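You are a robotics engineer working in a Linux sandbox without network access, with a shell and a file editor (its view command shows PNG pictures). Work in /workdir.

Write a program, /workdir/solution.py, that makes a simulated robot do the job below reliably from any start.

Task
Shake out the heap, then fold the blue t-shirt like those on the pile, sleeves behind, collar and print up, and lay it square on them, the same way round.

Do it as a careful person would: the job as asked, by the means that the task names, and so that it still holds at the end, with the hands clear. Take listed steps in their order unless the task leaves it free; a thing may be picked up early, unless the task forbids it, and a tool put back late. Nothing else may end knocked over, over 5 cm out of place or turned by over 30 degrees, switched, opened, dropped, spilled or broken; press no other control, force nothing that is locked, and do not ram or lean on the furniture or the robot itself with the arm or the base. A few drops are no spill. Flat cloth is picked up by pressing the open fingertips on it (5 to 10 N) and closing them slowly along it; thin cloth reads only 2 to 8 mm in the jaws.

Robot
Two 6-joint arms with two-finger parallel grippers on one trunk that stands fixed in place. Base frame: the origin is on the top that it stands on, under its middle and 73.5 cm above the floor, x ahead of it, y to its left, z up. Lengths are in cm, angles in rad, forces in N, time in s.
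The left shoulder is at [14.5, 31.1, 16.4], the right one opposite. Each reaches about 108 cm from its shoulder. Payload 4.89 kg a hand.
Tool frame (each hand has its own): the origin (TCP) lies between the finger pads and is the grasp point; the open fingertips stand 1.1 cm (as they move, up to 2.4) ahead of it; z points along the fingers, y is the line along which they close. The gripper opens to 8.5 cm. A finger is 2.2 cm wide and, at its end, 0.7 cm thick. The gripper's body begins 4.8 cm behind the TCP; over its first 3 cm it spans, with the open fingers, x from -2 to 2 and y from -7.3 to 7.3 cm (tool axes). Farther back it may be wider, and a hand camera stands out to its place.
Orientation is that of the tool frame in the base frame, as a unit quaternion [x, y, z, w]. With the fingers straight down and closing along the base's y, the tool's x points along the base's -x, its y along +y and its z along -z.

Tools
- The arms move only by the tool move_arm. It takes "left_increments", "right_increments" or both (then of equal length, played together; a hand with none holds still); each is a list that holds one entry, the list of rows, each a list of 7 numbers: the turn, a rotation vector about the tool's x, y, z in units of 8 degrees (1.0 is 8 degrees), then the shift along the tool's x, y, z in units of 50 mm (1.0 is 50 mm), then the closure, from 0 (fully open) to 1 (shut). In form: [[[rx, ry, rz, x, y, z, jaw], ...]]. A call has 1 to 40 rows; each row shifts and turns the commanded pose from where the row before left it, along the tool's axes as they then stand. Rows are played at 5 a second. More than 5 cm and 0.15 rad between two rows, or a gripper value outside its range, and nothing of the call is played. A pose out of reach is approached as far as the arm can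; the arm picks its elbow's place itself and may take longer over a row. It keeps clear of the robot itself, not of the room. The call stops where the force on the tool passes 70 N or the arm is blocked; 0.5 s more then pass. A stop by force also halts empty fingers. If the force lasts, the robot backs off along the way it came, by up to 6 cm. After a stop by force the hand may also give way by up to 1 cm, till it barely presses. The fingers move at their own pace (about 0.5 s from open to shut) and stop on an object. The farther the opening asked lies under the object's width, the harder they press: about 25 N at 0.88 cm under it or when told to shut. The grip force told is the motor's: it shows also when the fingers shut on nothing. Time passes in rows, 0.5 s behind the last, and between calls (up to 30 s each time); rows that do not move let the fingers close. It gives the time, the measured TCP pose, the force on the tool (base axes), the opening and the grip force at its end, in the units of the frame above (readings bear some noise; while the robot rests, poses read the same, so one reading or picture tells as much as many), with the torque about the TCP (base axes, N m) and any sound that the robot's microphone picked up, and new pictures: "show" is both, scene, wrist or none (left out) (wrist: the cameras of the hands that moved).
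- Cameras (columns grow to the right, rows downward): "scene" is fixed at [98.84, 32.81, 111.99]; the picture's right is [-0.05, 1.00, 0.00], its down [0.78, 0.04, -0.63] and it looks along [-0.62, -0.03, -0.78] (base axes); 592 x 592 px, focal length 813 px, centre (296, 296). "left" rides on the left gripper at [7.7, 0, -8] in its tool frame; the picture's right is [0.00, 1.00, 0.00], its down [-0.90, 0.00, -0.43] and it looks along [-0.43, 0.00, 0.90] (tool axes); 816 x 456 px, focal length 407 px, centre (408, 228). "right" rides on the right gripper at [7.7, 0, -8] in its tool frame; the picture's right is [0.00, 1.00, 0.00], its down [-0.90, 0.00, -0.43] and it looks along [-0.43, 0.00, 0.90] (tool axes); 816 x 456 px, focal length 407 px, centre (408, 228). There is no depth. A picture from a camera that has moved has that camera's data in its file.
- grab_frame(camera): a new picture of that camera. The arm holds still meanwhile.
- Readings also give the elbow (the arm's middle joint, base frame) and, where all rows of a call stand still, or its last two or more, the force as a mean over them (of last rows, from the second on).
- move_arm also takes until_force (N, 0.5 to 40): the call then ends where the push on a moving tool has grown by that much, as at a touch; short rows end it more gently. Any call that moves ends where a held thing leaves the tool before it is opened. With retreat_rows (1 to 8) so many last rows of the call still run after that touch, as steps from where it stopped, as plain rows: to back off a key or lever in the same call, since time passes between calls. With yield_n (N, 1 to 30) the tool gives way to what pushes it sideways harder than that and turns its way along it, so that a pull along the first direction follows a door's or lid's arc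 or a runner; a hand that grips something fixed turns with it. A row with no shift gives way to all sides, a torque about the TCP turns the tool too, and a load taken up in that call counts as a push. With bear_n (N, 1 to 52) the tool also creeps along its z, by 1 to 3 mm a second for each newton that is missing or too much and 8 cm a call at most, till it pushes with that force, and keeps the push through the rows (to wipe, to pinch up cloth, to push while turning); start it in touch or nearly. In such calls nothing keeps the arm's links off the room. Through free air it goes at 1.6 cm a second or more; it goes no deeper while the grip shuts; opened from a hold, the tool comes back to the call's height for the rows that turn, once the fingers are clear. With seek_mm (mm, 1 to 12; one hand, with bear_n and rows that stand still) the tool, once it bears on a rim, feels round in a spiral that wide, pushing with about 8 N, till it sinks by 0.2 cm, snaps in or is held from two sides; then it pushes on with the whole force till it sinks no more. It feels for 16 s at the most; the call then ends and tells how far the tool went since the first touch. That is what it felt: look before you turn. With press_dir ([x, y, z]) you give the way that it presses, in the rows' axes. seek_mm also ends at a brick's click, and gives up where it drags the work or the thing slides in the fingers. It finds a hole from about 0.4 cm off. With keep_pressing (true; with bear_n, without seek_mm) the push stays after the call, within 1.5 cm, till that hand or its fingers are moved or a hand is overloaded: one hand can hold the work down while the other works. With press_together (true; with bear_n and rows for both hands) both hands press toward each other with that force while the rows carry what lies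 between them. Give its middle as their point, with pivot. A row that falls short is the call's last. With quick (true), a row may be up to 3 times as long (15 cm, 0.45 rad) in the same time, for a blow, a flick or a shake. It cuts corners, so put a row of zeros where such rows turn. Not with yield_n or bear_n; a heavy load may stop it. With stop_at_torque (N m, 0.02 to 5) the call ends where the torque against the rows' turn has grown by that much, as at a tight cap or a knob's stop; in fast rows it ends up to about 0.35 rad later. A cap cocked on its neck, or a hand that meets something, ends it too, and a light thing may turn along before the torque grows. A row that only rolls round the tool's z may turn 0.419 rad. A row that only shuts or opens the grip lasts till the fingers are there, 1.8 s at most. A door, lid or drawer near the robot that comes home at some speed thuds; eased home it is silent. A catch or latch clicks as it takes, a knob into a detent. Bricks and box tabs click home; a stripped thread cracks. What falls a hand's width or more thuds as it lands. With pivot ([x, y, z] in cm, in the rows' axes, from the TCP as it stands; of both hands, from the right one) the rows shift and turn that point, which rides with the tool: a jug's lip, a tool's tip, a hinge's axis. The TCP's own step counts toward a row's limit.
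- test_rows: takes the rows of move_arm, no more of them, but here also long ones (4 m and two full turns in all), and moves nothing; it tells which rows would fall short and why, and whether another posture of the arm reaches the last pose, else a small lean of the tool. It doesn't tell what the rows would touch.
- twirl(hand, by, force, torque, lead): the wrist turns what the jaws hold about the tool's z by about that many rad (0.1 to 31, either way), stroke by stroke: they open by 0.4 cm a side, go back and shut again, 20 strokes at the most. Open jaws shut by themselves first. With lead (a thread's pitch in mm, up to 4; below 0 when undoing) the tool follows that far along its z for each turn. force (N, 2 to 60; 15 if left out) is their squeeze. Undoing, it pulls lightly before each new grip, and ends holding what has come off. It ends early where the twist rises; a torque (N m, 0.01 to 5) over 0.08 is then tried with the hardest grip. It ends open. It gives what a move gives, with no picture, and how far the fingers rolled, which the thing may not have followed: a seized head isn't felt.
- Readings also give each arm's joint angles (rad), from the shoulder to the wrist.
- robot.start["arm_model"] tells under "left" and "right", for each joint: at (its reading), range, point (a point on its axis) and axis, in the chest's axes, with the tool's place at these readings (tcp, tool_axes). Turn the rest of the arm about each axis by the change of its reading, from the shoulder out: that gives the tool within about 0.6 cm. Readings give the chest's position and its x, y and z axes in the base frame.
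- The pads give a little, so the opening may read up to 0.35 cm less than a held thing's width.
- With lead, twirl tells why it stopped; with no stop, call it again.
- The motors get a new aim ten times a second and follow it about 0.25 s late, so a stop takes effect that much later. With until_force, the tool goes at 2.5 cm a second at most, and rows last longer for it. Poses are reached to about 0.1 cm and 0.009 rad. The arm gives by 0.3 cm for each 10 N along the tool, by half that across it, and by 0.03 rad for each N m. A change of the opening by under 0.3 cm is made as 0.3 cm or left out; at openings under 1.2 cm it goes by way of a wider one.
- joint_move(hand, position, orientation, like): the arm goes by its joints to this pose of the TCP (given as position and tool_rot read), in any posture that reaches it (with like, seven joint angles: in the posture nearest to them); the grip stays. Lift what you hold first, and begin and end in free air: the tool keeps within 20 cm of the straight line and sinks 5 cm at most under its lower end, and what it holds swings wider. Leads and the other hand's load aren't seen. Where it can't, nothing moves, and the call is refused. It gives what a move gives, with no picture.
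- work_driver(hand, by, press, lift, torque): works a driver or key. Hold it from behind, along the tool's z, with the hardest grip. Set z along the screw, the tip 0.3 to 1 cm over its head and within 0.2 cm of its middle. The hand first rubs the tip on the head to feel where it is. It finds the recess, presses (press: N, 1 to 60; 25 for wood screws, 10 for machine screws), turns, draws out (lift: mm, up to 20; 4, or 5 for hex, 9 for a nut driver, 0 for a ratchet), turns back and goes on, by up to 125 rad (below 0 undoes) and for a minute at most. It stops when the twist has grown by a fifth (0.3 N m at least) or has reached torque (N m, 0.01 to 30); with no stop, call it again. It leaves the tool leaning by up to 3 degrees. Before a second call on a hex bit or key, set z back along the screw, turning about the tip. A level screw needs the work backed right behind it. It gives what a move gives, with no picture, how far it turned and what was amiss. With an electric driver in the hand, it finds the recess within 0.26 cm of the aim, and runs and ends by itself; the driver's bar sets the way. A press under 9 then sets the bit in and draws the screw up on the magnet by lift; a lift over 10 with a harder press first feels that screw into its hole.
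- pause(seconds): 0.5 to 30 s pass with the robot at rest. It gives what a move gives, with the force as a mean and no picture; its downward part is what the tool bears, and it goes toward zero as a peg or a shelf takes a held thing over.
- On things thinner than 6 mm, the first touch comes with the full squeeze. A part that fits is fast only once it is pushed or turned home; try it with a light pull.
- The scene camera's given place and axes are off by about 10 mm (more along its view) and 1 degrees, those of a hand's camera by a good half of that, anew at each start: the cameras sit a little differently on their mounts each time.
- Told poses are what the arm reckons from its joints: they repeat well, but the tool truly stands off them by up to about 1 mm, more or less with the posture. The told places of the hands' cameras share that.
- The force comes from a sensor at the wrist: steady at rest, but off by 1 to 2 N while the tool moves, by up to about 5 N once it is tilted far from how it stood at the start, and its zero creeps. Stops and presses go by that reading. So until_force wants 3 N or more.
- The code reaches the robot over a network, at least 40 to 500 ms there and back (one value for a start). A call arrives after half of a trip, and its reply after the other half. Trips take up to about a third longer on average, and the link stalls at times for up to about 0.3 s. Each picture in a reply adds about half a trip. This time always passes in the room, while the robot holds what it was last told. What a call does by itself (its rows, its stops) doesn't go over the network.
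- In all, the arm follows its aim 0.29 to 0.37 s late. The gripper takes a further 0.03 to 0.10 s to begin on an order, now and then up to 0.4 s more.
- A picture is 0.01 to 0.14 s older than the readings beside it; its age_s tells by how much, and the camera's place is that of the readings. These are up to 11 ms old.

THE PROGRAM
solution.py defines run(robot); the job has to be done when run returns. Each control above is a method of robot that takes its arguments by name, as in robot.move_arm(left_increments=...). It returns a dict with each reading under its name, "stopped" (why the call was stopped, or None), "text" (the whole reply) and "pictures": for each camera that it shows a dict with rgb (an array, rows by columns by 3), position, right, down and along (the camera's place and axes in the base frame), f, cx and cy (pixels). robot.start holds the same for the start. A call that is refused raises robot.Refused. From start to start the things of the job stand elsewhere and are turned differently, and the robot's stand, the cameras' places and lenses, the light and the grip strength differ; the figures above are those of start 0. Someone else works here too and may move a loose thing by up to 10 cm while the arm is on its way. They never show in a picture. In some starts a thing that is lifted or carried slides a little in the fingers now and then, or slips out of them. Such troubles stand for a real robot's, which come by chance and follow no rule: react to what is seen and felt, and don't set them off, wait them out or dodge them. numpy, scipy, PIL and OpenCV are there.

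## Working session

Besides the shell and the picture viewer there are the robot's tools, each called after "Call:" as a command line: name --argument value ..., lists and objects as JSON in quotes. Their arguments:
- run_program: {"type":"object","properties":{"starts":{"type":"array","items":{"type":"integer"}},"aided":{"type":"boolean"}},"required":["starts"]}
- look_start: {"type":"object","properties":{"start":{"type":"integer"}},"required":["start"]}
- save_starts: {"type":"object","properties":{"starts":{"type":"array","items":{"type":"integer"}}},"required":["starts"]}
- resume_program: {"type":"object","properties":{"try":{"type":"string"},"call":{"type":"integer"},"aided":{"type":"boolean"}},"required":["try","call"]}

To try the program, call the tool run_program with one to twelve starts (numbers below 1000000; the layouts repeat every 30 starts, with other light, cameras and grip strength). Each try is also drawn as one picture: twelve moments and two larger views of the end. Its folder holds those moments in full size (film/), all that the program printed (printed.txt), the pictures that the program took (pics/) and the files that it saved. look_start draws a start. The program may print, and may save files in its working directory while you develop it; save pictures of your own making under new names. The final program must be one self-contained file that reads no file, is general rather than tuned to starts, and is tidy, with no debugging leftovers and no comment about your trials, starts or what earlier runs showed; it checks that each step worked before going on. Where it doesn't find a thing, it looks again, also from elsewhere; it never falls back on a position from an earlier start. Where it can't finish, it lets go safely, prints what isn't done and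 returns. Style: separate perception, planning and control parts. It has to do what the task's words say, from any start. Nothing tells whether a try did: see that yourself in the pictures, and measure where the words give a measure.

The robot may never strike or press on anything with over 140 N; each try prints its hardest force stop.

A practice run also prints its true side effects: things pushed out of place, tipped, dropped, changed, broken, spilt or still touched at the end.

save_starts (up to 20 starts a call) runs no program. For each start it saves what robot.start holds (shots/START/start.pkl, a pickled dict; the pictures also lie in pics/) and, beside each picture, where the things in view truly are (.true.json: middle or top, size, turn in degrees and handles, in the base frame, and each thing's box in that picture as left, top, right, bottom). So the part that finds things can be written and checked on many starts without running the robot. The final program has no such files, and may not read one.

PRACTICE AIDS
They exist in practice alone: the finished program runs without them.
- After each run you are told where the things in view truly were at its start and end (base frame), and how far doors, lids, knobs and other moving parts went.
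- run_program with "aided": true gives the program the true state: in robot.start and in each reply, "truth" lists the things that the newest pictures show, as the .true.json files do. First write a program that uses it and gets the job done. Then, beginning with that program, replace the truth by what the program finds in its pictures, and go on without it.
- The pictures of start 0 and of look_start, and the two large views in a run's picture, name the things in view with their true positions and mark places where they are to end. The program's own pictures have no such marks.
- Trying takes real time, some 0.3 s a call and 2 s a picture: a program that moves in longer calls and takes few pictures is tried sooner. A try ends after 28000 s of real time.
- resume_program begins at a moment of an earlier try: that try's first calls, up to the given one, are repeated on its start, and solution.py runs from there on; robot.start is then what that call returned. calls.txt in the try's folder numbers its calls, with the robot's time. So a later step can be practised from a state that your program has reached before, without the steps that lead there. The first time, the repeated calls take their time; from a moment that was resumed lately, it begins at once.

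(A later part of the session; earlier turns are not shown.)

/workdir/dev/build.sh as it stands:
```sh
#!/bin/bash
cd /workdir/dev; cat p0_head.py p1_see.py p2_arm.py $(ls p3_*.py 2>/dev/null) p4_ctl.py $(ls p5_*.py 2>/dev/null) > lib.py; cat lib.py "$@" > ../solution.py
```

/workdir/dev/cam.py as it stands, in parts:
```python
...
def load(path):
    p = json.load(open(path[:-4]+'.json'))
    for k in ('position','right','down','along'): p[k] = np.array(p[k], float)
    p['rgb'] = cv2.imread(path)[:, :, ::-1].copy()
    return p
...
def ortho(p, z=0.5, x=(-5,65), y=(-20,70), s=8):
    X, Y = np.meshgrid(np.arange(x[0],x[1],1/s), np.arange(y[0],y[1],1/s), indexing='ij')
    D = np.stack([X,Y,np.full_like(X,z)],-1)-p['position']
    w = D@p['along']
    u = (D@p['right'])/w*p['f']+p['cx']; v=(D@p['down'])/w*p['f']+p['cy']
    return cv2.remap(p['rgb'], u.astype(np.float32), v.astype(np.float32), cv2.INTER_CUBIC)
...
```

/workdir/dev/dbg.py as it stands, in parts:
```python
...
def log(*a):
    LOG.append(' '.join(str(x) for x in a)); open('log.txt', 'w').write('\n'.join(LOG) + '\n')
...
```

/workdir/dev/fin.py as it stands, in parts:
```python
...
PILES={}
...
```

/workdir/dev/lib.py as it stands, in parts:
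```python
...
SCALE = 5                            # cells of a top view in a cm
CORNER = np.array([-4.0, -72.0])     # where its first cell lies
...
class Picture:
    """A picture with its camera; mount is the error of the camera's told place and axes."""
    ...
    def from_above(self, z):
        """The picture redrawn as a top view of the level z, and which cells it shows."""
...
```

```bash
cd /workdir/dev; cat e3.py cam.py fake.py mont.py seq.py fin.py om.py; cat /tmp/t5.py; ls ../runs/015_start10/pics ../runs/016_start11/pics ../runs/014_start10/pics; ls ../shots/0 ../shots/0/pics; cat ../runs/016_start11/pics/002_left.json 2>/dev/null
```

```text
def park(): return Pose(np.array([44., -45, 48]), 0.0, np.zeros(2), 3.5)
class St: pass
def see(H, pile, y, room):
    H.travel({'left': H.planner.viewpoint(np.array([room.front-8, y, 58]), [room.front-16, y, 0], 0.0), 'right': Pose(np.array([40., min(y-55, -25), 40]), 0.0, np.zeros(2), 3.5)})
    r = H.robot.grab_frame(camera='left'); s = St(); s.r = r
    s.c, s.neck, s.m, s.u, s.v, s.up = frame(r)
    rgb, shown = Picture(r['pictures']['left']).from_above(0.5); b = cv2.GaussianBlur(blueness(rgb), (0, 0), 1)
    d = CELLS-pile.c
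    ok = shown & (CELLS[..., 0] > 9) & ~((np.abs(d@pile.out) < 15) & (np.abs(d@across(pile.out)) < 13))
    lo, hi = np.percentile(b[ok & (CELLS[..., 0] < room.front) & (np.abs(CELLS[..., 1]-y) < 30)], [20, 95])
    m = cv2.morphologyEx(((b > hi-0.35*(hi-lo)) & ok).astype(np.uint8), cv2.MORPH_OPEN, disc(0.4))
    lab, n = ndimage.label(m); m = lab == 1+np.argmax(np.bincount(lab.ravel())[1:])
    s.blob = Blob(ndimage.binary_fill_holes(cv2.morphologyEx(m.astype(np.uint8), cv2.MORPH_CLOSE, disc(0.8))))
    log('SEE area', round(s.blob.area), 'centre', s.blob.centre.round(1), 'up', s.up)
    return s
def both(a, b, *rest): return [(0, a, b, *rest), (0, b, a, *rest)]
def onto_pile(H, s, pile, lean, opening):
    v = s.v2; u = across(v); opts = []; top = 4.8
    for sign in (1, -1):
        o = s.neck+sign*u*9.45-v*10
        a = s.blob.edge(o, -v)+v*1.5; b = s.neck+sign*u*9.45-v*1.6      # fold edge, shoulder
        w = -sign*across(-pile.out); length = (s.neck-a)@v+4.5; log('LENGTH', length)
        mid = pile.c+pile.out*(length/2-1.5-np.linalg.norm(a-b)/2); here = (a+b)/2
        for (pl, pr, d) in ((b, a, -pile.out), (a, b, pile.out)):
            ang = heading(d)
            st = [Station(here-sign*u*8, 26, heading(pl-pr)), Station(here-sign*u*8, top+37, heading(pl-pr)), Station(mid-w*6, top+37, ang),
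                  Station(mid-w*6, top+35.5, ang), Station(mid+w*9.45, top+19.5, ang), Station(mid-w*9.45, top+1.0, ang, w*lean)]
            opts.append((0.0, pl, pr, 0, opening, st, None))
    st = choose(H, opts)[5]; span = H.span()
    H.carry([rise(H.poses())]+st[:3], span, rest=3)
    H.carry(st[3:5], span, rest=2); H.carry(st[5:], span); H.let_go()
def pile_look(H, pile):
    eye = np.array([pile.c[0]+6, pile.c[1], 42])
    H.travel({'right': park(), 'left': H.planner.viewpoint(eye, at(pile.c, 4), 0.0)})
    return H.robot.grab_frame(camera='left')
def job(robot, k, V):
    room = Room(57.5, 55, -24) if k in (20, 27) else Room(52.5, 73, -28)
    H = Hands(robot, Planner(room))
    for h in HANDS: H.untwist(h)
    H.travel({'right': park(), 'left': H.planner.viewpoint(np.array([44., 6, 58]), [38, -4, 0], 0.0)})
    r = robot.grab_frame(camera='left'); t = [t for t in robot.start['truth'] if t['name'].startswith('folded')][0]; log(t)
    pile = St(); pile.c = np.array(t['centre'][:2]); pile.out = direction((t['yaw']-90)*DEG)
    for yaw, off in ((-60, [-4, 6]), (60, [6, 8])):
        H.travel({'left': H.planner.viewpoint(np.array([pile.c[0]+off[0]+4, pile.c[1]+off[1], 40]), at(pile.c, 4), yaw*DEG)}); robot.grab_frame(camera='left')
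    pile_look(H, pile)
    y0 = max(pile.c[1]+17, -12); yl = min(y0+23, 33) if k not in (20, 27) else 8; F = room.front
    s = see(H, pile, yl if k not in (20, 27) else 5, room); cen = np.array(truth(s.r)['centre'][:2])
    lay(H, choose(H, both(s.c[2]+unit(cen-s.c[2])*0.5, s.c[3]+unit(cen-s.c[3])*0.5, 90*DEG, 3.5, outward(yl, 33, 17, 49.5, 0), 46)), 52)
    s = see(H, pile, yl, room)
    if V[0] in 'HS':
        a, b = (s.blob.nearest(c+unit(s.m-c)*1.5+s.v*1.5, 1.4) for c in s.c[:2])
        lay(H, choose(H, both(a, b, 45*DEG, 3.0, outward(yl-2, 44, 16, 58, 4), None)), more=V[3])
    else:
        i = int(np.argmin(s.c[:2, 1])); h_ = s.blob.nearest(s.c[i]+unit(s.neck-s.c[i])*2, 1.4); s_ = s.blob.nearest(min(s.c[2:], key=lambda p: p[1]), 1.4)
        flip = not s.up
        lay(H, choose(H, [(0, *((h_, s_) if flip else (s_, h_)), 60*DEG, 3.0, outward(yl+(4 if flip else -6), 35, 16, 50, 10), 31)]), 38)
    s = see(H, pile, yl, room)
    if V[0] == 'S':
        w = V[4]; a, b = (s.blob.nearest(s.neck+s.u*w*g-s.v*(2.4 if w > 11 else 1.2), 1.4) for g in (1, -1))
        P = lambda y: np.array([34., y]); L = 39.3 if w > 11 else 40.5
        f = -1 if s.up else 1      # the way the front faces
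        ya, yb = (y0+22.5, y0+1) if f < 0 else (y0+1, y0+22.5)
        st = [Station(np.array([34., yl]), 30), Station(P(ya), 47, 0.0), Station(P(ya), L+0.5, 0.0), Station(P(yb), L-21.5, 0.0), Station(P(yb-f*(L-22.4)), 1.0, 0.0)]
        choose(H, both(a, b, 30*DEG, 3.0, st, None)); span = H.span()+V[3]
        H.carry([rise(H.poses())]+st[:2], span, rest=3); H.carry(st[2:4], span, rest=2); H.carry(st[4:], span); H.let_go()
    else:
        o = s.neck-s.v*19.6; a, b = (s.blob.edge(o, s.u*g)-s.u*g*1.5 for g in (1, -1))
        a, b = (p if p[0] < F-1.5 else p-s.u*np.sign(s.u[0])*(p[0]-F+1.5) for p in (a, b))
        pl, pr = (a, b) if (a-b)@across(-s.v) > 0 else (b, a)
        lay(H, choose(H, [(0, pl, pr, 15*DEG, 3.0, outward(min(y0+20, 29), 23.5, 21, 47, 4), None)]), shakes=0, more=0.5)
    s = see(H, pile, yl, room); s.v2 = across(s.u)*np.sign(across(s.u)@(s.neck-s.blob.centre))
    onto_pile(H, s, pile, V[1]*DEG, V[2])
    r = pile_look(H, pile); t = truth(r); print(k, V, {x: t[x] for x in t if x != 'box'})
    H.travel({'left': H.planner.viewpoint(at(pile.c+[20, 24], 24), at(pile.c, 4), 0.6)}); robot.grab_frame(camera='left')
def run(robot):
    k = layout(robot); robot = Spy(robot)
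    V = {2: ('H', 0, 3, 0), 7: ('H', 0, 2, 1), 8: ('H', 30, 3, 0), 10: ('H', 30, 2, 1), 11: ('H', 45, 3, 1), 27: ('H', 0, 3, 1),
         14: ('X', 0, 3), 15: ('X', 30, 3), 16: ('X', 0, 2), 17: ('S', 0, 3, 1, 12), 19: ('S', 30, 3, 0, 9.5), 22: ('S', 0, 3, 1, 12)}[k]
    try: job(robot, k, V)
    except Exception as e:
        import traceback; log(traceback.format_exc()); print(k, V, 'FAILED', repr(e))
import json, numpy as np, cv2
def load(path):
    p = json.load(open(path[:-4]+'.json'))
    for k in ('position','right','down','along'): p[k] = np.array(p[k], float)
    p['rgb'] = cv2.imread(path)[:, :, ::-1].copy()
    return p
def ray(p, u, v):
    return p['along'] + (u-p['cx'])/p['f']*p['right'] + (v-p['cy'])/p['f']*p['down']
def hit(p, u, v, axis=2, val=0.0):
    d = ray(p,u,v); return p['position'] + d*(val-p['position'][axis])/d[axis]
def ortho(p, z=0.5, x=(-5,65), y=(-20,70), s=8):
    X, Y = np.meshgrid(np.arange(x[0],x[1],1/s), np.arange(y[0],y[1],1/s), indexing='ij')
    D = np.stack([X,Y,np.full_like(X,z)],-1)-p['position']
    w = D@p['along']
    u = (D@p['right'])/w*p['f']+p['cx']; v=(D@p['down'])/w*p['f']+p['cy']
    return cv2.remap(p['rgb'], u.astype(np.float32), v.astype(np.float32), cv2.INTER_CUBIC)
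def grid(im, x=(-5,65), y=(-20,70), s=8):
    im = im.copy()
    for a in range(-100,100,10):
        if x[0]<=a<x[1]:
            for b in range(-100,100,10):
                if y[0]<=b<y[1]: cv2.drawMarker(im,(int((b-y[0])*s),int((a-x[0])*s)),(255,0,0),cv2.MARKER_CROSS,5)
            cv2.putText(im,str(a),(0,int((a-x[0])*s)+4),0,0.4,(255,255,0),1)
        if y[0]<=a<y[1]: cv2.putText(im,str(a),(int((a-y[0])*s)-6,10),0,0.4,(255,255,0),1)
    return im
"""Kinematic stand-in for the robot: catches planning errors without the simulator."""
import pickle, numpy as np, copy
from scipy.spatial.transform import Rotation
class Fake:
    class Refused(Exception): pass
    def __init__(s, k, truths=None, pics=None):
        s.start = pickle.load(open(f'/workdir/shots/{k}/start.pkl', 'rb')); s.r = dict(s.start); s.truths = truths; s.pics = pics; s.t = 0
    def reply(s):
        r = dict(s.r); r['stopped'] = None; r['time_s'] = round(s.t, 1); return r
    def move_arm(s, **kw):
        for h in ('left', 'right'):
            if h+'_increments' not in kw: continue
            rows = kw[h+'_increments'][0]; assert 1 <= len(rows) <= 40
            p = np.array(s.r[h+'_position'], float); R = Rotation.from_quat(s.r[h+'_tool_rot'])
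            if 'until_force' in kw: rows = rows[:max(1, len(rows)*2//3)]
            for w in rows:
                lim = 3 if kw.get('quick') else 1
                assert np.linalg.norm(w[3:6]) <= lim and np.linalg.norm(w[:3])*np.radians(8) <= 0.15*lim, w
                p = p+R.apply(np.array(w[3:6])*5); R = R*Rotation.from_rotvec(np.array(w[:3])*np.radians(8))
            s.r[h+'_position'] = list(p); s.r[h+'_tool_rot'] = list(R.as_quat()); s.r[h+'_width'] = max(0.24, 8.5*(1-rows[-1][6]))
        s.t += 0.2*len(rows)+0.8
        return s.reply()
    def joint_move(s, hand, position, orientation, like):
        s.r[hand+'_position'] = position; s.r[hand+'_tool_rot'] = orientation; return s.reply()
    def pause(s, seconds): s.t += seconds; return s.reply()
    def grab_frame(s, camera):
        r = dict(stopped=None)
        if s.truths: r['truth'] = s.truths.pop(0)
        if s.pics: r['pictures'] = {camera: s.pics.pop(0)}
        return r
#!/usr/bin/env python3
"""mont.py out cols width files..."""
import sys, cv2, numpy as np, os
out, cols, w = sys.argv[1], int(sys.argv[2]), int(sys.argv[3])
ims=[]
for f in sys.argv[4:]:
    m=cv2.imread(f); h=int(m.shape[0]*w/m.shape[1]); m=cv2.resize(m,(w,h),interpolation=cv2.INTER_AREA)
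    cv2.putText(m,os.path.basename(f)[:-4],(3,13),0,0.42,(0,0,0),3);cv2.putText(m,os.path.basename(f)[:-4],(3,13),0,0.42,(255,255,255),1); ims.append(m)
rows=[]
for i in range(0,len(ims),cols):
    r=ims[i:i+cols]; H=max(m.shape[0] for m in r); R=np.zeros((H,cols*w,3),np.uint8)
    for k,m in enumerate(r): R[:m.shape[0],k*w:(k+1)*w]=m
    rows.append(R)
cv2.imwrite(out,np.vstack(rows))
#!/usr/bin/env python3
"""seq.py out run scale first n starts... : top views of the left camera's pictures, a row per start; centred on the camera's aim"""
import sys,os,glob; sys.path.insert(0,os.path.dirname(__file__))
from cam import *
out,run,s,first,n=sys.argv[1],sys.argv[2],int(sys.argv[3]),int(sys.argv[4]),int(sys.argv[5]); x=(8,60)
rows=[]
for k in sys.argv[6:]:
    fs=sorted(glob.glob(f'/workdir/runs/{run}_start{k}/pics/*_left.png'))[first:first+n]; ims=[]
    for f in fs:
        p=load(f); c=int(round(hit(p,p['cx'],p['cy'])[1])); y=(c-31,c+31)
        m=grid(ortho(p,0.5,x,y,s),x,y,s); t=k+' '+os.path.basename(f)[:3]
        cv2.putText(m,t,(20,24),0,0.5,(0,0,0),3);cv2.putText(m,t,(20,24),0,0.5,(255,255,255),1); ims.append(m)
    while len(ims)<n: ims.append(np.zeros((52*s,62*s,3),np.uint8))
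    rows.append(np.hstack(ims))
cv2.imwrite(out,np.vstack(rows)[:,:,::-1])
#!/usr/bin/env python3
"""fin.py out run idx starts... : the end on the pile, in the pile's frame with its true outline, and the oblique view"""
import sys,os,glob,json; sys.path.insert(0,os.path.dirname(__file__))
from cam import *
PILES={}
for k in range(30):
    for f in glob.glob(f'/workdir/shots/{k}/pics/*.true.json'):
        for t in json.load(open(f))['things']:
            if t['name'].startswith('folded') and t['centre'][2]>3: PILES[k]=t
def pileview(p,t,z=6.5,s=9):
    a=np.radians(t['yaw']-90); o=np.array([np.cos(a),np.sin(a)]); w=np.array([-o[1],o[0]])
    A,B=np.meshgrid(np.arange(-17,17,1/s),np.arange(-15,15,1/s),indexing='ij')
    P=np.array(t['centre'][:2])+A[...,None]*o+B[...,None]*w; D=np.dstack([P,np.full_like(A,z)])-p['position']; d=D@p['along']
    m=cv2.remap(p['rgb'],((D@p['right'])/d*p['f']+p['cx']).astype('f4'),((D@p['down'])/d*p['f']+p['cy']).astype('f4'),cv2.INTER_CUBIC)
    m=np.clip(m*(150/np.percentile(m[...,1],60)),0,255).astype('u1')
    cv2.rectangle(m,(round((15-9.45)*s),round((17-11.45)*s)),(round((15+9.45)*s),round((17+11.45)*s)),(255,255,0),1); return m
if __name__=='__main__':
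    out,run,idx=sys.argv[1:4]; ims=[]
    for k in sys.argv[4:]:
        fs=sorted(glob.glob(f'/workdir/runs/{run}_start{k}/pics/*_left.png')); m=pileview(load(fs[int(idx)]),PILES[int(k)%30])
        cv2.putText(m,k,(4,16),0,0.6,(0,0,0),3);cv2.putText(m,k,(4,16),0,0.6,(255,255,255),1)
        if idx=='-2': o=cv2.resize(load(fs[-1])['rgb'][60:400,208:608],(270,230),interpolation=cv2.INTER_AREA); m=np.vstack([m,o])
        ims.append(m)
    c=min(6,len(ims)) if len(ims)!=10 else 5
    while len(ims)%c: ims.append(ims[0]*0)
    cv2.imwrite(out,np.vstack([np.hstack(ims[i:i+c]) for i in range(0,len(ims),c)])[:,:,::-1])
#!/usr/bin/env python3
"""om.py out cols scale x0 x1 y0 y1 files : top views"""
import sys,os; sys.path.insert(0,os.path.dirname(__file__))
from cam import *
out,cols,s=sys.argv[1],int(sys.argv[2]),float(sys.argv[3]); x=tuple(map(int,sys.argv[4:6])); y=tuple(map(int,sys.argv[6:8]))
ims=[]
for f in sys.argv[8:]:
    m=grid(ortho(load(f),0.5,x,y,s),x,y,s); t=f.split('/')[-3]+' '+os.path.basename(f)[:-4]
    cv2.putText(m,t,(20,m.shape[0]-5),0,0.42,(0,0,0),3);cv2.putText(m,t,(20,m.shape[0]-5),0,0.42,(255,255,255),1); ims.append(m)
while len(ims)%cols: ims.append(ims[0]*0)
cv2.imwrite(out,np.vstack([np.hstack(ims[i:i+cols]) for i in range(0,len(ims),cols)])[:,:,::-1])
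import sys,os,time,json,glob; sys.path[:0]=['/workdir','/workdir/dev']; os.chdir('/tmp')
import solution as S, fake, numpy as np, cv2
if os.environ.get("W"): import why
half=[(16,0),(16.7,26.4),(18.7,24.9),(25.1,31.5),(20.2,36.4),(14.6,39.9),(6.8,43),(5.6,44.7),(0,43.2)]
P=np.array(half+[(-u,v) for u,v in half[::-1]])
def state(o,v,up,v0=0,v1=50):
    v=np.array(v,float); u=S.across(v)*(-1 if up else 1); W=lambda p: np.array(o)+np.asarray(p)[...,:1]*u+np.asarray(p)[...,1:]*v
    Q=P.copy(); Q[:,1]=np.clip(Q[:,1],v0,v1)
    m=np.zeros(S.CELLS.shape[:2],np.uint8); cv2.fillPoly(m,[np.round((W(Q)-S.CORNER)*5)[:,::-1].astype(np.int32)],1)
    t=dict(name='blue t-shirt',own_corners=[list(x)+[0] for x in W([(-16,0),(16,0),(-22,31),(22,31)])],neck=list(W((0,41.7)))+[0],lies_open=1,top_z=1,centre=list(W((0,22))))
    s=S.St(); s.r=dict(truth=[t]); s.c,s.neck,s.m,s.u,s.v,s.up=S.frame(s.r); s.blob=S.Blob(m>0); return s
for k in map(int,sys.argv[1:]):
    th=[t for f in glob.glob(f'/workdir/shots/{k}/pics/*.true.json') for t in json.load(open(f))['things']]
    sh=[t for t in th if t['name']=='blue t-shirt'][0]; pl=[t for t in th if t['name'].startswith('folded')]
    pl=pl[0] if pl else dict(name='folded',centre=[35,-41.3,3],yaw=120)
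    y0=max(pl['centre'][1]+15,-12); yl=min(y0+21,27) if k not in (20,27) else 8
    h=state((0,0),(1,0),1); h.r=dict(truth=[sh]); h.c=np.array(sh['own_corners'])[:,:2]
    seq=[h,state((21.5,yl),(1,0),k in (16,17,19,22),0,28)]
    if k in (16,17,19,22): seq+=[state((34,max(y0+6,8)-1.5),(0,1),True,0,25)]
    seq+=[state((59.5,yl-2),(-1,0),True),state((69,min(y0+20,27)),(-1,0),True,20.5)]
    S.see=lambda *a: seq.pop(0)
    f=fake.Fake(k,[[pl,sh]]*9); f.start['truth']=[pl]; S.LOG.clear(); t=time.time(); S.run(f) ; print('  ',round(f.t),round(time.time()-t,1),[l for l in S.LOG if l[:4] in('PINC','PLAN')][1:]); 
    if 'Traceback' in S.LOG[-1]: print([l for l in S.LOG[-1].split('\n') if 'job' in l or 'onto' in l or 'lay' in l][:4])
    if 'Traceback' in S.LOG[-1] and os.environ.get('V'): print(S.LOG[-1][-1500:], S.LOG[-3:-1])
../runs/014_start10/pics:
000_left.json
000_left.png
000_right.json
000_right.png
000_scene.json
000_scene.png
002_left.json
002_left.png

../runs/015_start10/pics:
000_left.json
000_left.png
000_right.json
000_right.png
000_scene.json
000_scene.png
002_left.json
002_left.png
004_left.json
004_left.png
007_left.json
007_left.png
009_left.json
009_left.png
011_left.json
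011_left.png
027_left.json
027_left.png
040_left.json
040_left.png
051_left.json
051_left.png
063_left.json
063_left.png
065_left.json
065_left.png

../runs/016_start11/pics:
000_left.json
000_left.png
000_right.json
000_right.png
000_scene.json
000_scene.png
002_left.json
002_left.png
017_left.json
017_left.png
026_scene.json
026_scene.png
031_left.json
031_left.png
043_left.json
043_left.png
050_scene.json
050_scene.png
056_left.json
056_left.png
058_left.json
058_left.png
../shots/0:
pics
start.pkl

../shots/0/pics:
000_left.json
000_left.png
000_left.true.json
000_right.json
000_right.png
000_right.true.json
000_scene.json
000_scene.png
000_scene.true.json
{"position": [44.46, 21.93, 58.09], "right": [0.0023, 1.0, 0.0001], "down": [0.991, -0.0023, -0.1343], "along": [-0.1343, 0.0003, -0.991], "f": 407.0, "cx": 408.0, "cy": 228.0, "age_s": 0.04}
```

```bash
cd /workdir; python3 dev/mont.py /tmp/a.png 3 640 runs/014_start{2,7,8,10,11,14,15,16,17,19,21,27}/pics/002_left.png
```

```text
(no output)
```

View /tmp/a.png

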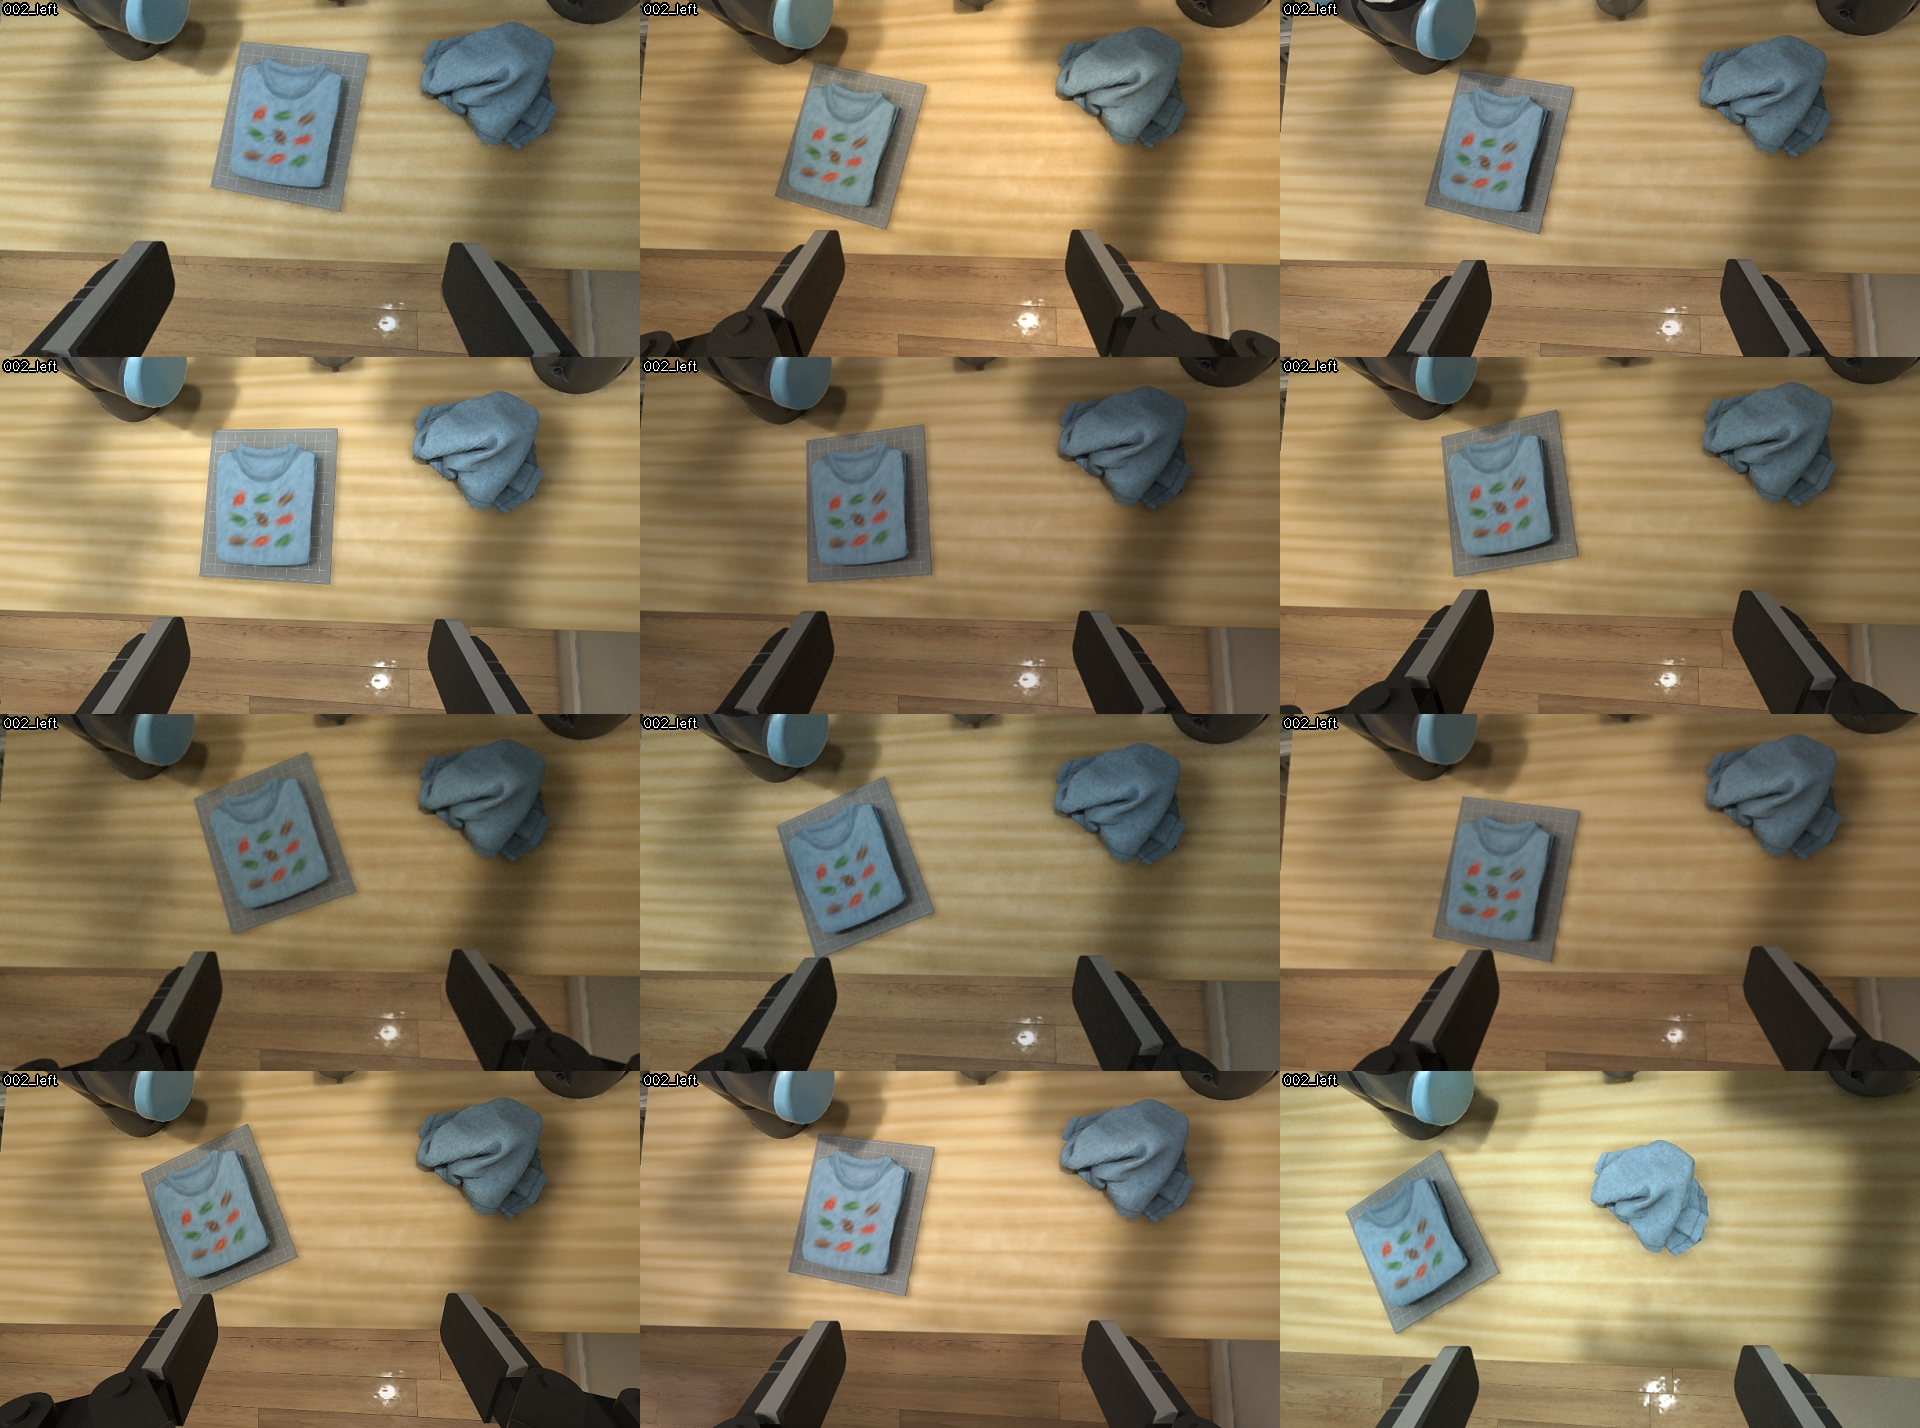

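```bash
cd /workdir; cat > /tmp/h1.py <<'E'
import sys,glob,json,re; sys.path.insert(0,'/workdir/dev')
from cam import *
ims=[]
for run,ks in (('016',(2,7,8,10,11,13,14,15,16,17,19,22)),):
  for k in ks:
    p=load(f'/workdir/runs/{run}_start{k}/pics/002_left.png'); x=(8,40); y=(8,40); s=12
    m=ortho(p,1.0,x,y,s); m=np.clip(m*(170/np.percentile(m[...,2],90)),0,255).astype('u1')
    L=open(f'/workdir/runs/{run}_start{k}/log.txt').read()
    own=eval(re.search(r'own (\[\[.*?\]\])',L).group(1)); pin=eval(re.search(r'PINCH \d+ \S+ (\{.*\})',L).group(1)); sp=re.search(r'SPAN (\S+)',L).group(1)[:4]
    P=lambda q:(int((q[1]-y[0])*s),int((q[0]-x[0])*s))
    for i,c in enumerate(own): cv2.circle(m,P(c),4,(255,0,0) if i<2 else (255,255,0),1)
    for h,(q,yaw,ln) in pin.items():
        d=np.array([np.cos(np.radians(yaw+90)),np.sin(np.radians(yaw+90))])*1.75
        cv2.line(m,P(np.array(q)-d),P(np.array(q)+d),(0,255,0),1)
    cv2.putText(m,f'{k} span {sp}',(5,16),0,0.6,(0,0,0),2); ims.append(m)
cv2.imwrite('/tmp/a.png',np.vstack([np.hstack(ims[i:i+4]) for i in range(0,12,4)])[:,:,::-1])
E
python3 /tmp/h1.py; grep -h "own" runs/016_start2/log.txt | head -1
```

```text
      own [[23.5, 17.8, 0.2], [22.9, 23.3, 0.1], [32.9, 28.5, 0.1], [15.2, 18.9, 0.1]] neck [25.4, 33.5, 0.4] open 0.2 top 9.8Traceback (most recent call last):
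  File "/tmp/h1.py", line 6, in <module>
    p=load(f'/workdir/runs/{run}_start{k}/pics/002_left.png'); x=(8,40); y=(8,40); s=12
  File "/workdir/dev/cam.py", line 3, in load
    p = json.load(open(path[:-4]+'.json'))
                  ~~~~^^^^^^^^^^^^^^^^^^^
FileNotFoundError: [Errno 2] No such file or directory: '/workdir/runs/016_start13/pics/002_left.json'
```

View /tmp/a.png

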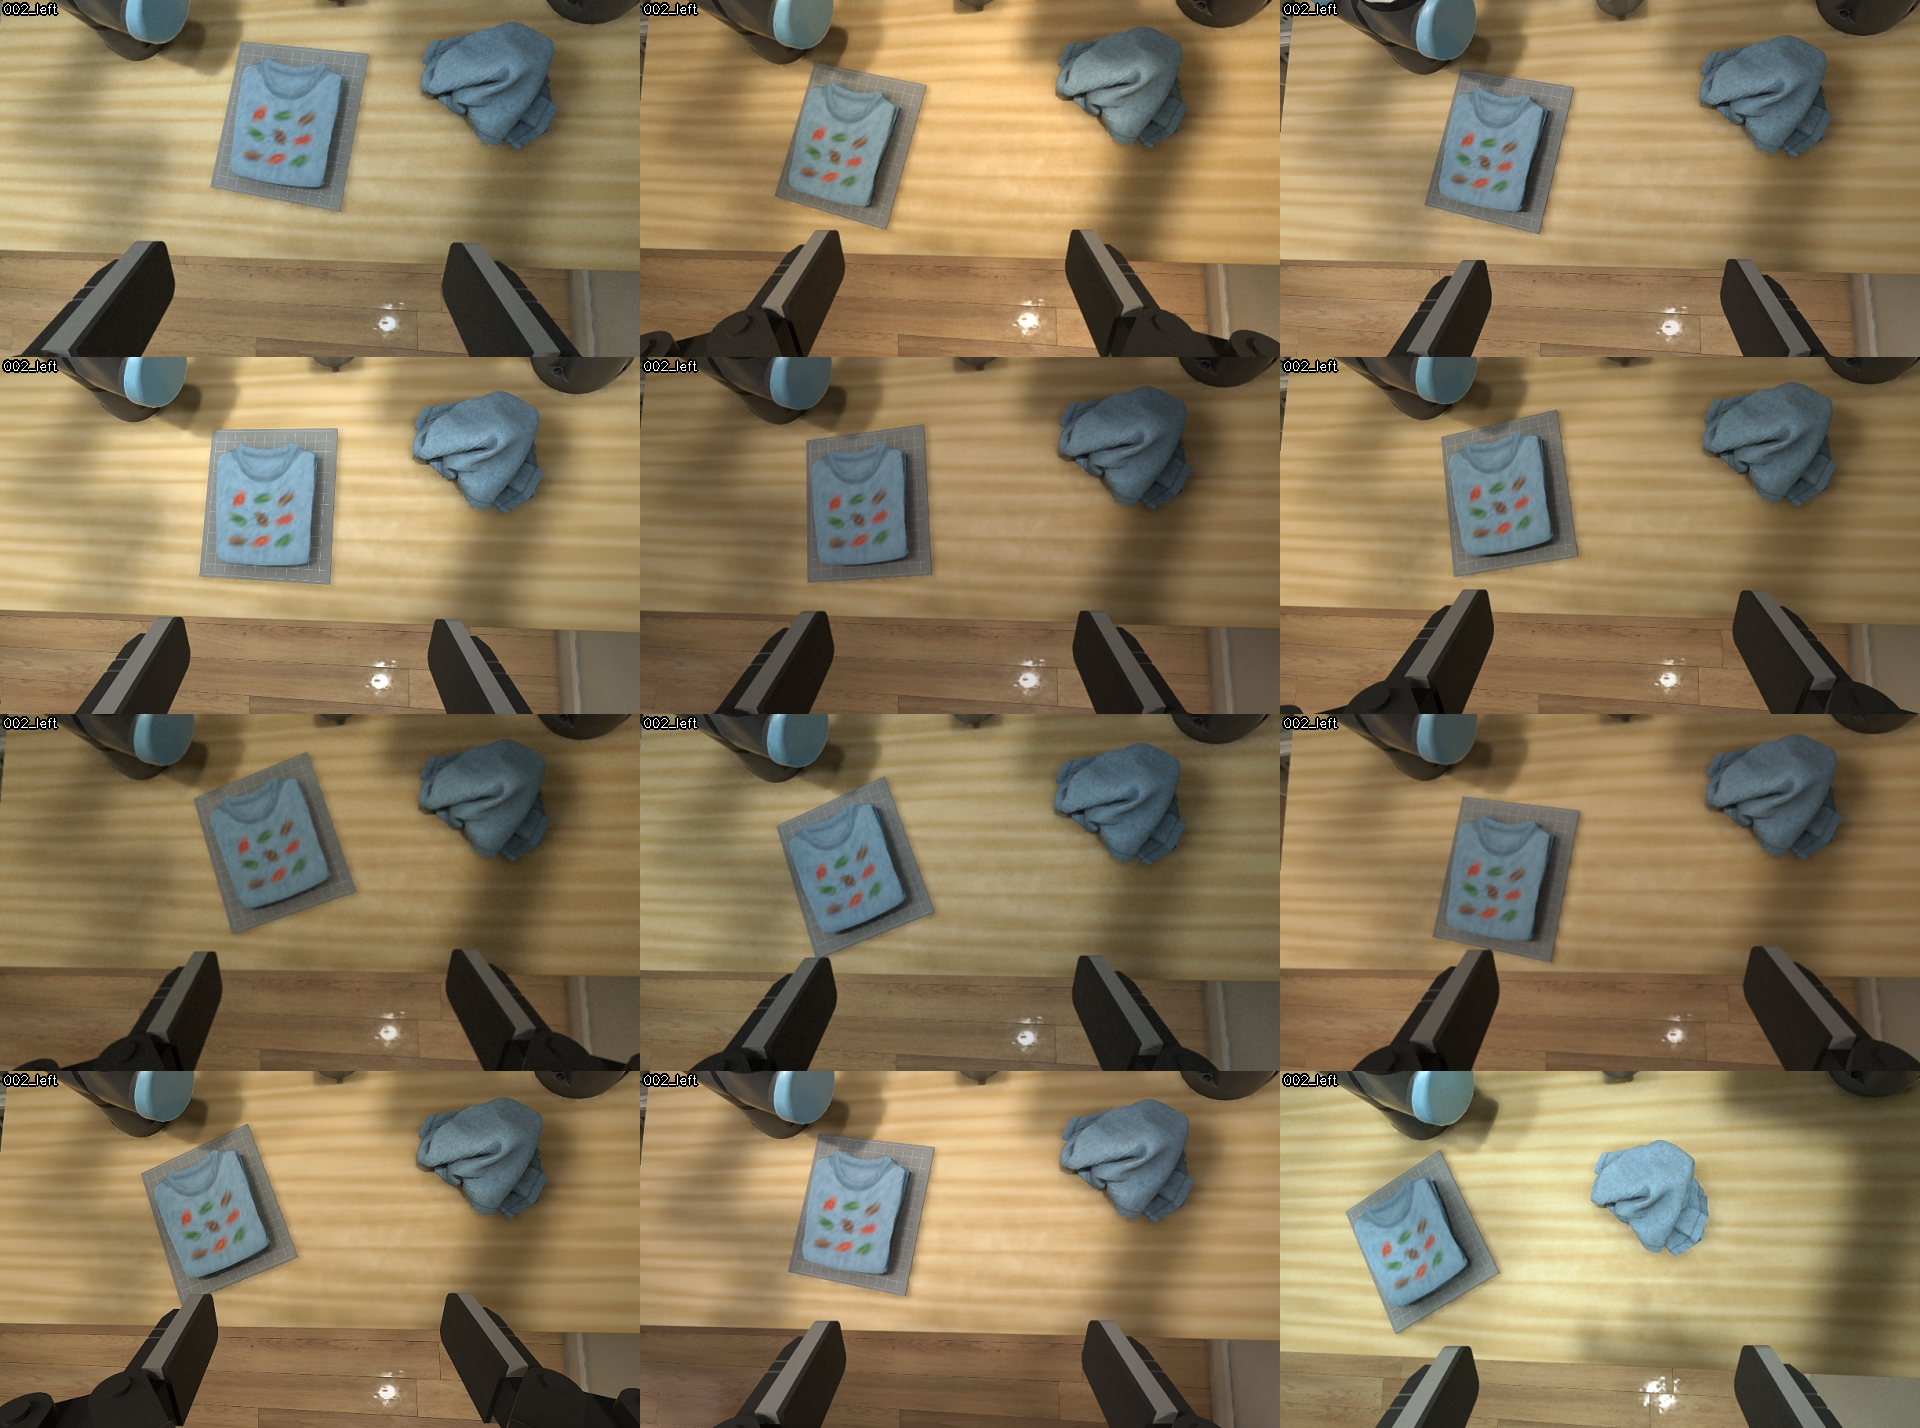

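```bash
cd /workdir; sed -i "s#load(f'/workdir/runs/{run}_start{k}/pics/002_left.png')#load(sorted(glob.glob(f'/workdir/runs/{run}_start{k}/pics/*_left.png'))[1])#" /tmp/h1.py; rm /tmp/a.png; python3 /tmp/h1.py
```

```text
(no output)
```

View /tmp/a.png

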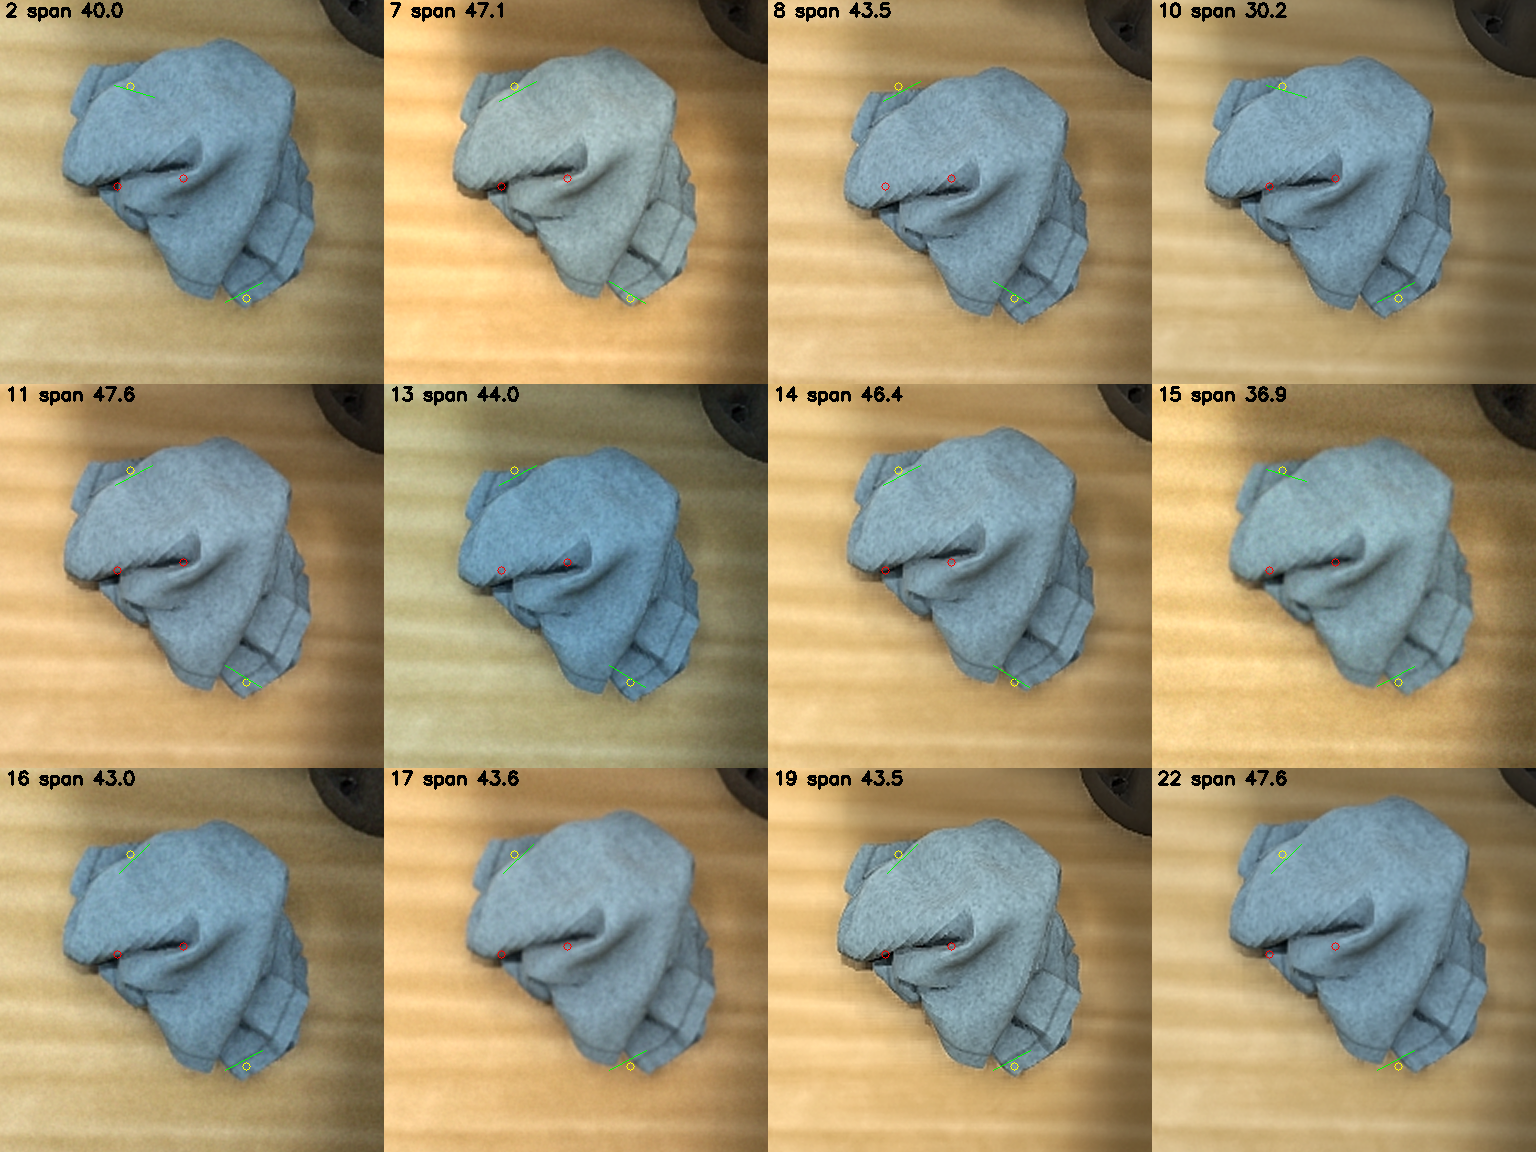

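```bash
cd /workdir; bash dev/build.sh dbg.py ehelp.py e4.py; cat > /tmp/h2.py <<'E'
import sys,glob,json,re; sys.path.insert(0,'/workdir/dev')
from cam import load
from lib import *
from fin import PILES
rows=[]
for k in (7,15,17,27):
    fs=sorted(glob.glob(f'/workdir/runs/015_start{k}/pics/*_left.png'))[1:5]; ims=[]
    c=np.array(PILES[k]['centre'][:2]); i,j=((c-CORNER)*SCALE).astype(int)
    for f in fs:
        rgb,shown=Picture(load(f)).from_above(4.8); w=rgb[i-90:i+90,j-90:j+90]
        y=np.log((2*w[...,2]+16)/(w[...,0]+w[...,1]+16))
        ims+= [w, np.dstack([np.clip((y+0.7)*220,0,255)]*3)]
    rows.append(np.hstack(ims))
cv2.imwrite('/tmp/a.png',cv2.resize(np.vstack(rows)[:,:,::-1].astype('u1'),None,fx=1.3,fy=1.3))
print(PILES[7]); print([ (k,PILES[k]['size']) for k in PILES][:5])
E
python3 /tmp/h2.py
```

```text
{'name': 'folded blue t-shirt', 'centre': [31.7, -25.7, 3.7], 'size': [18.9, 22.9, 2.1], 'yaw': 76.0, 'tilt': 0, 'foot_top_z': [2.7, 4.8]}
[(0, [18.9, 22.9, 2.1]), (1, [18.9, 22.9, 2.1]), (2, [18.9, 22.9, 2.1]), (3, [18.9, 22.9, 2.1]), (4, [18.9, 22.9, 2.1])]
```

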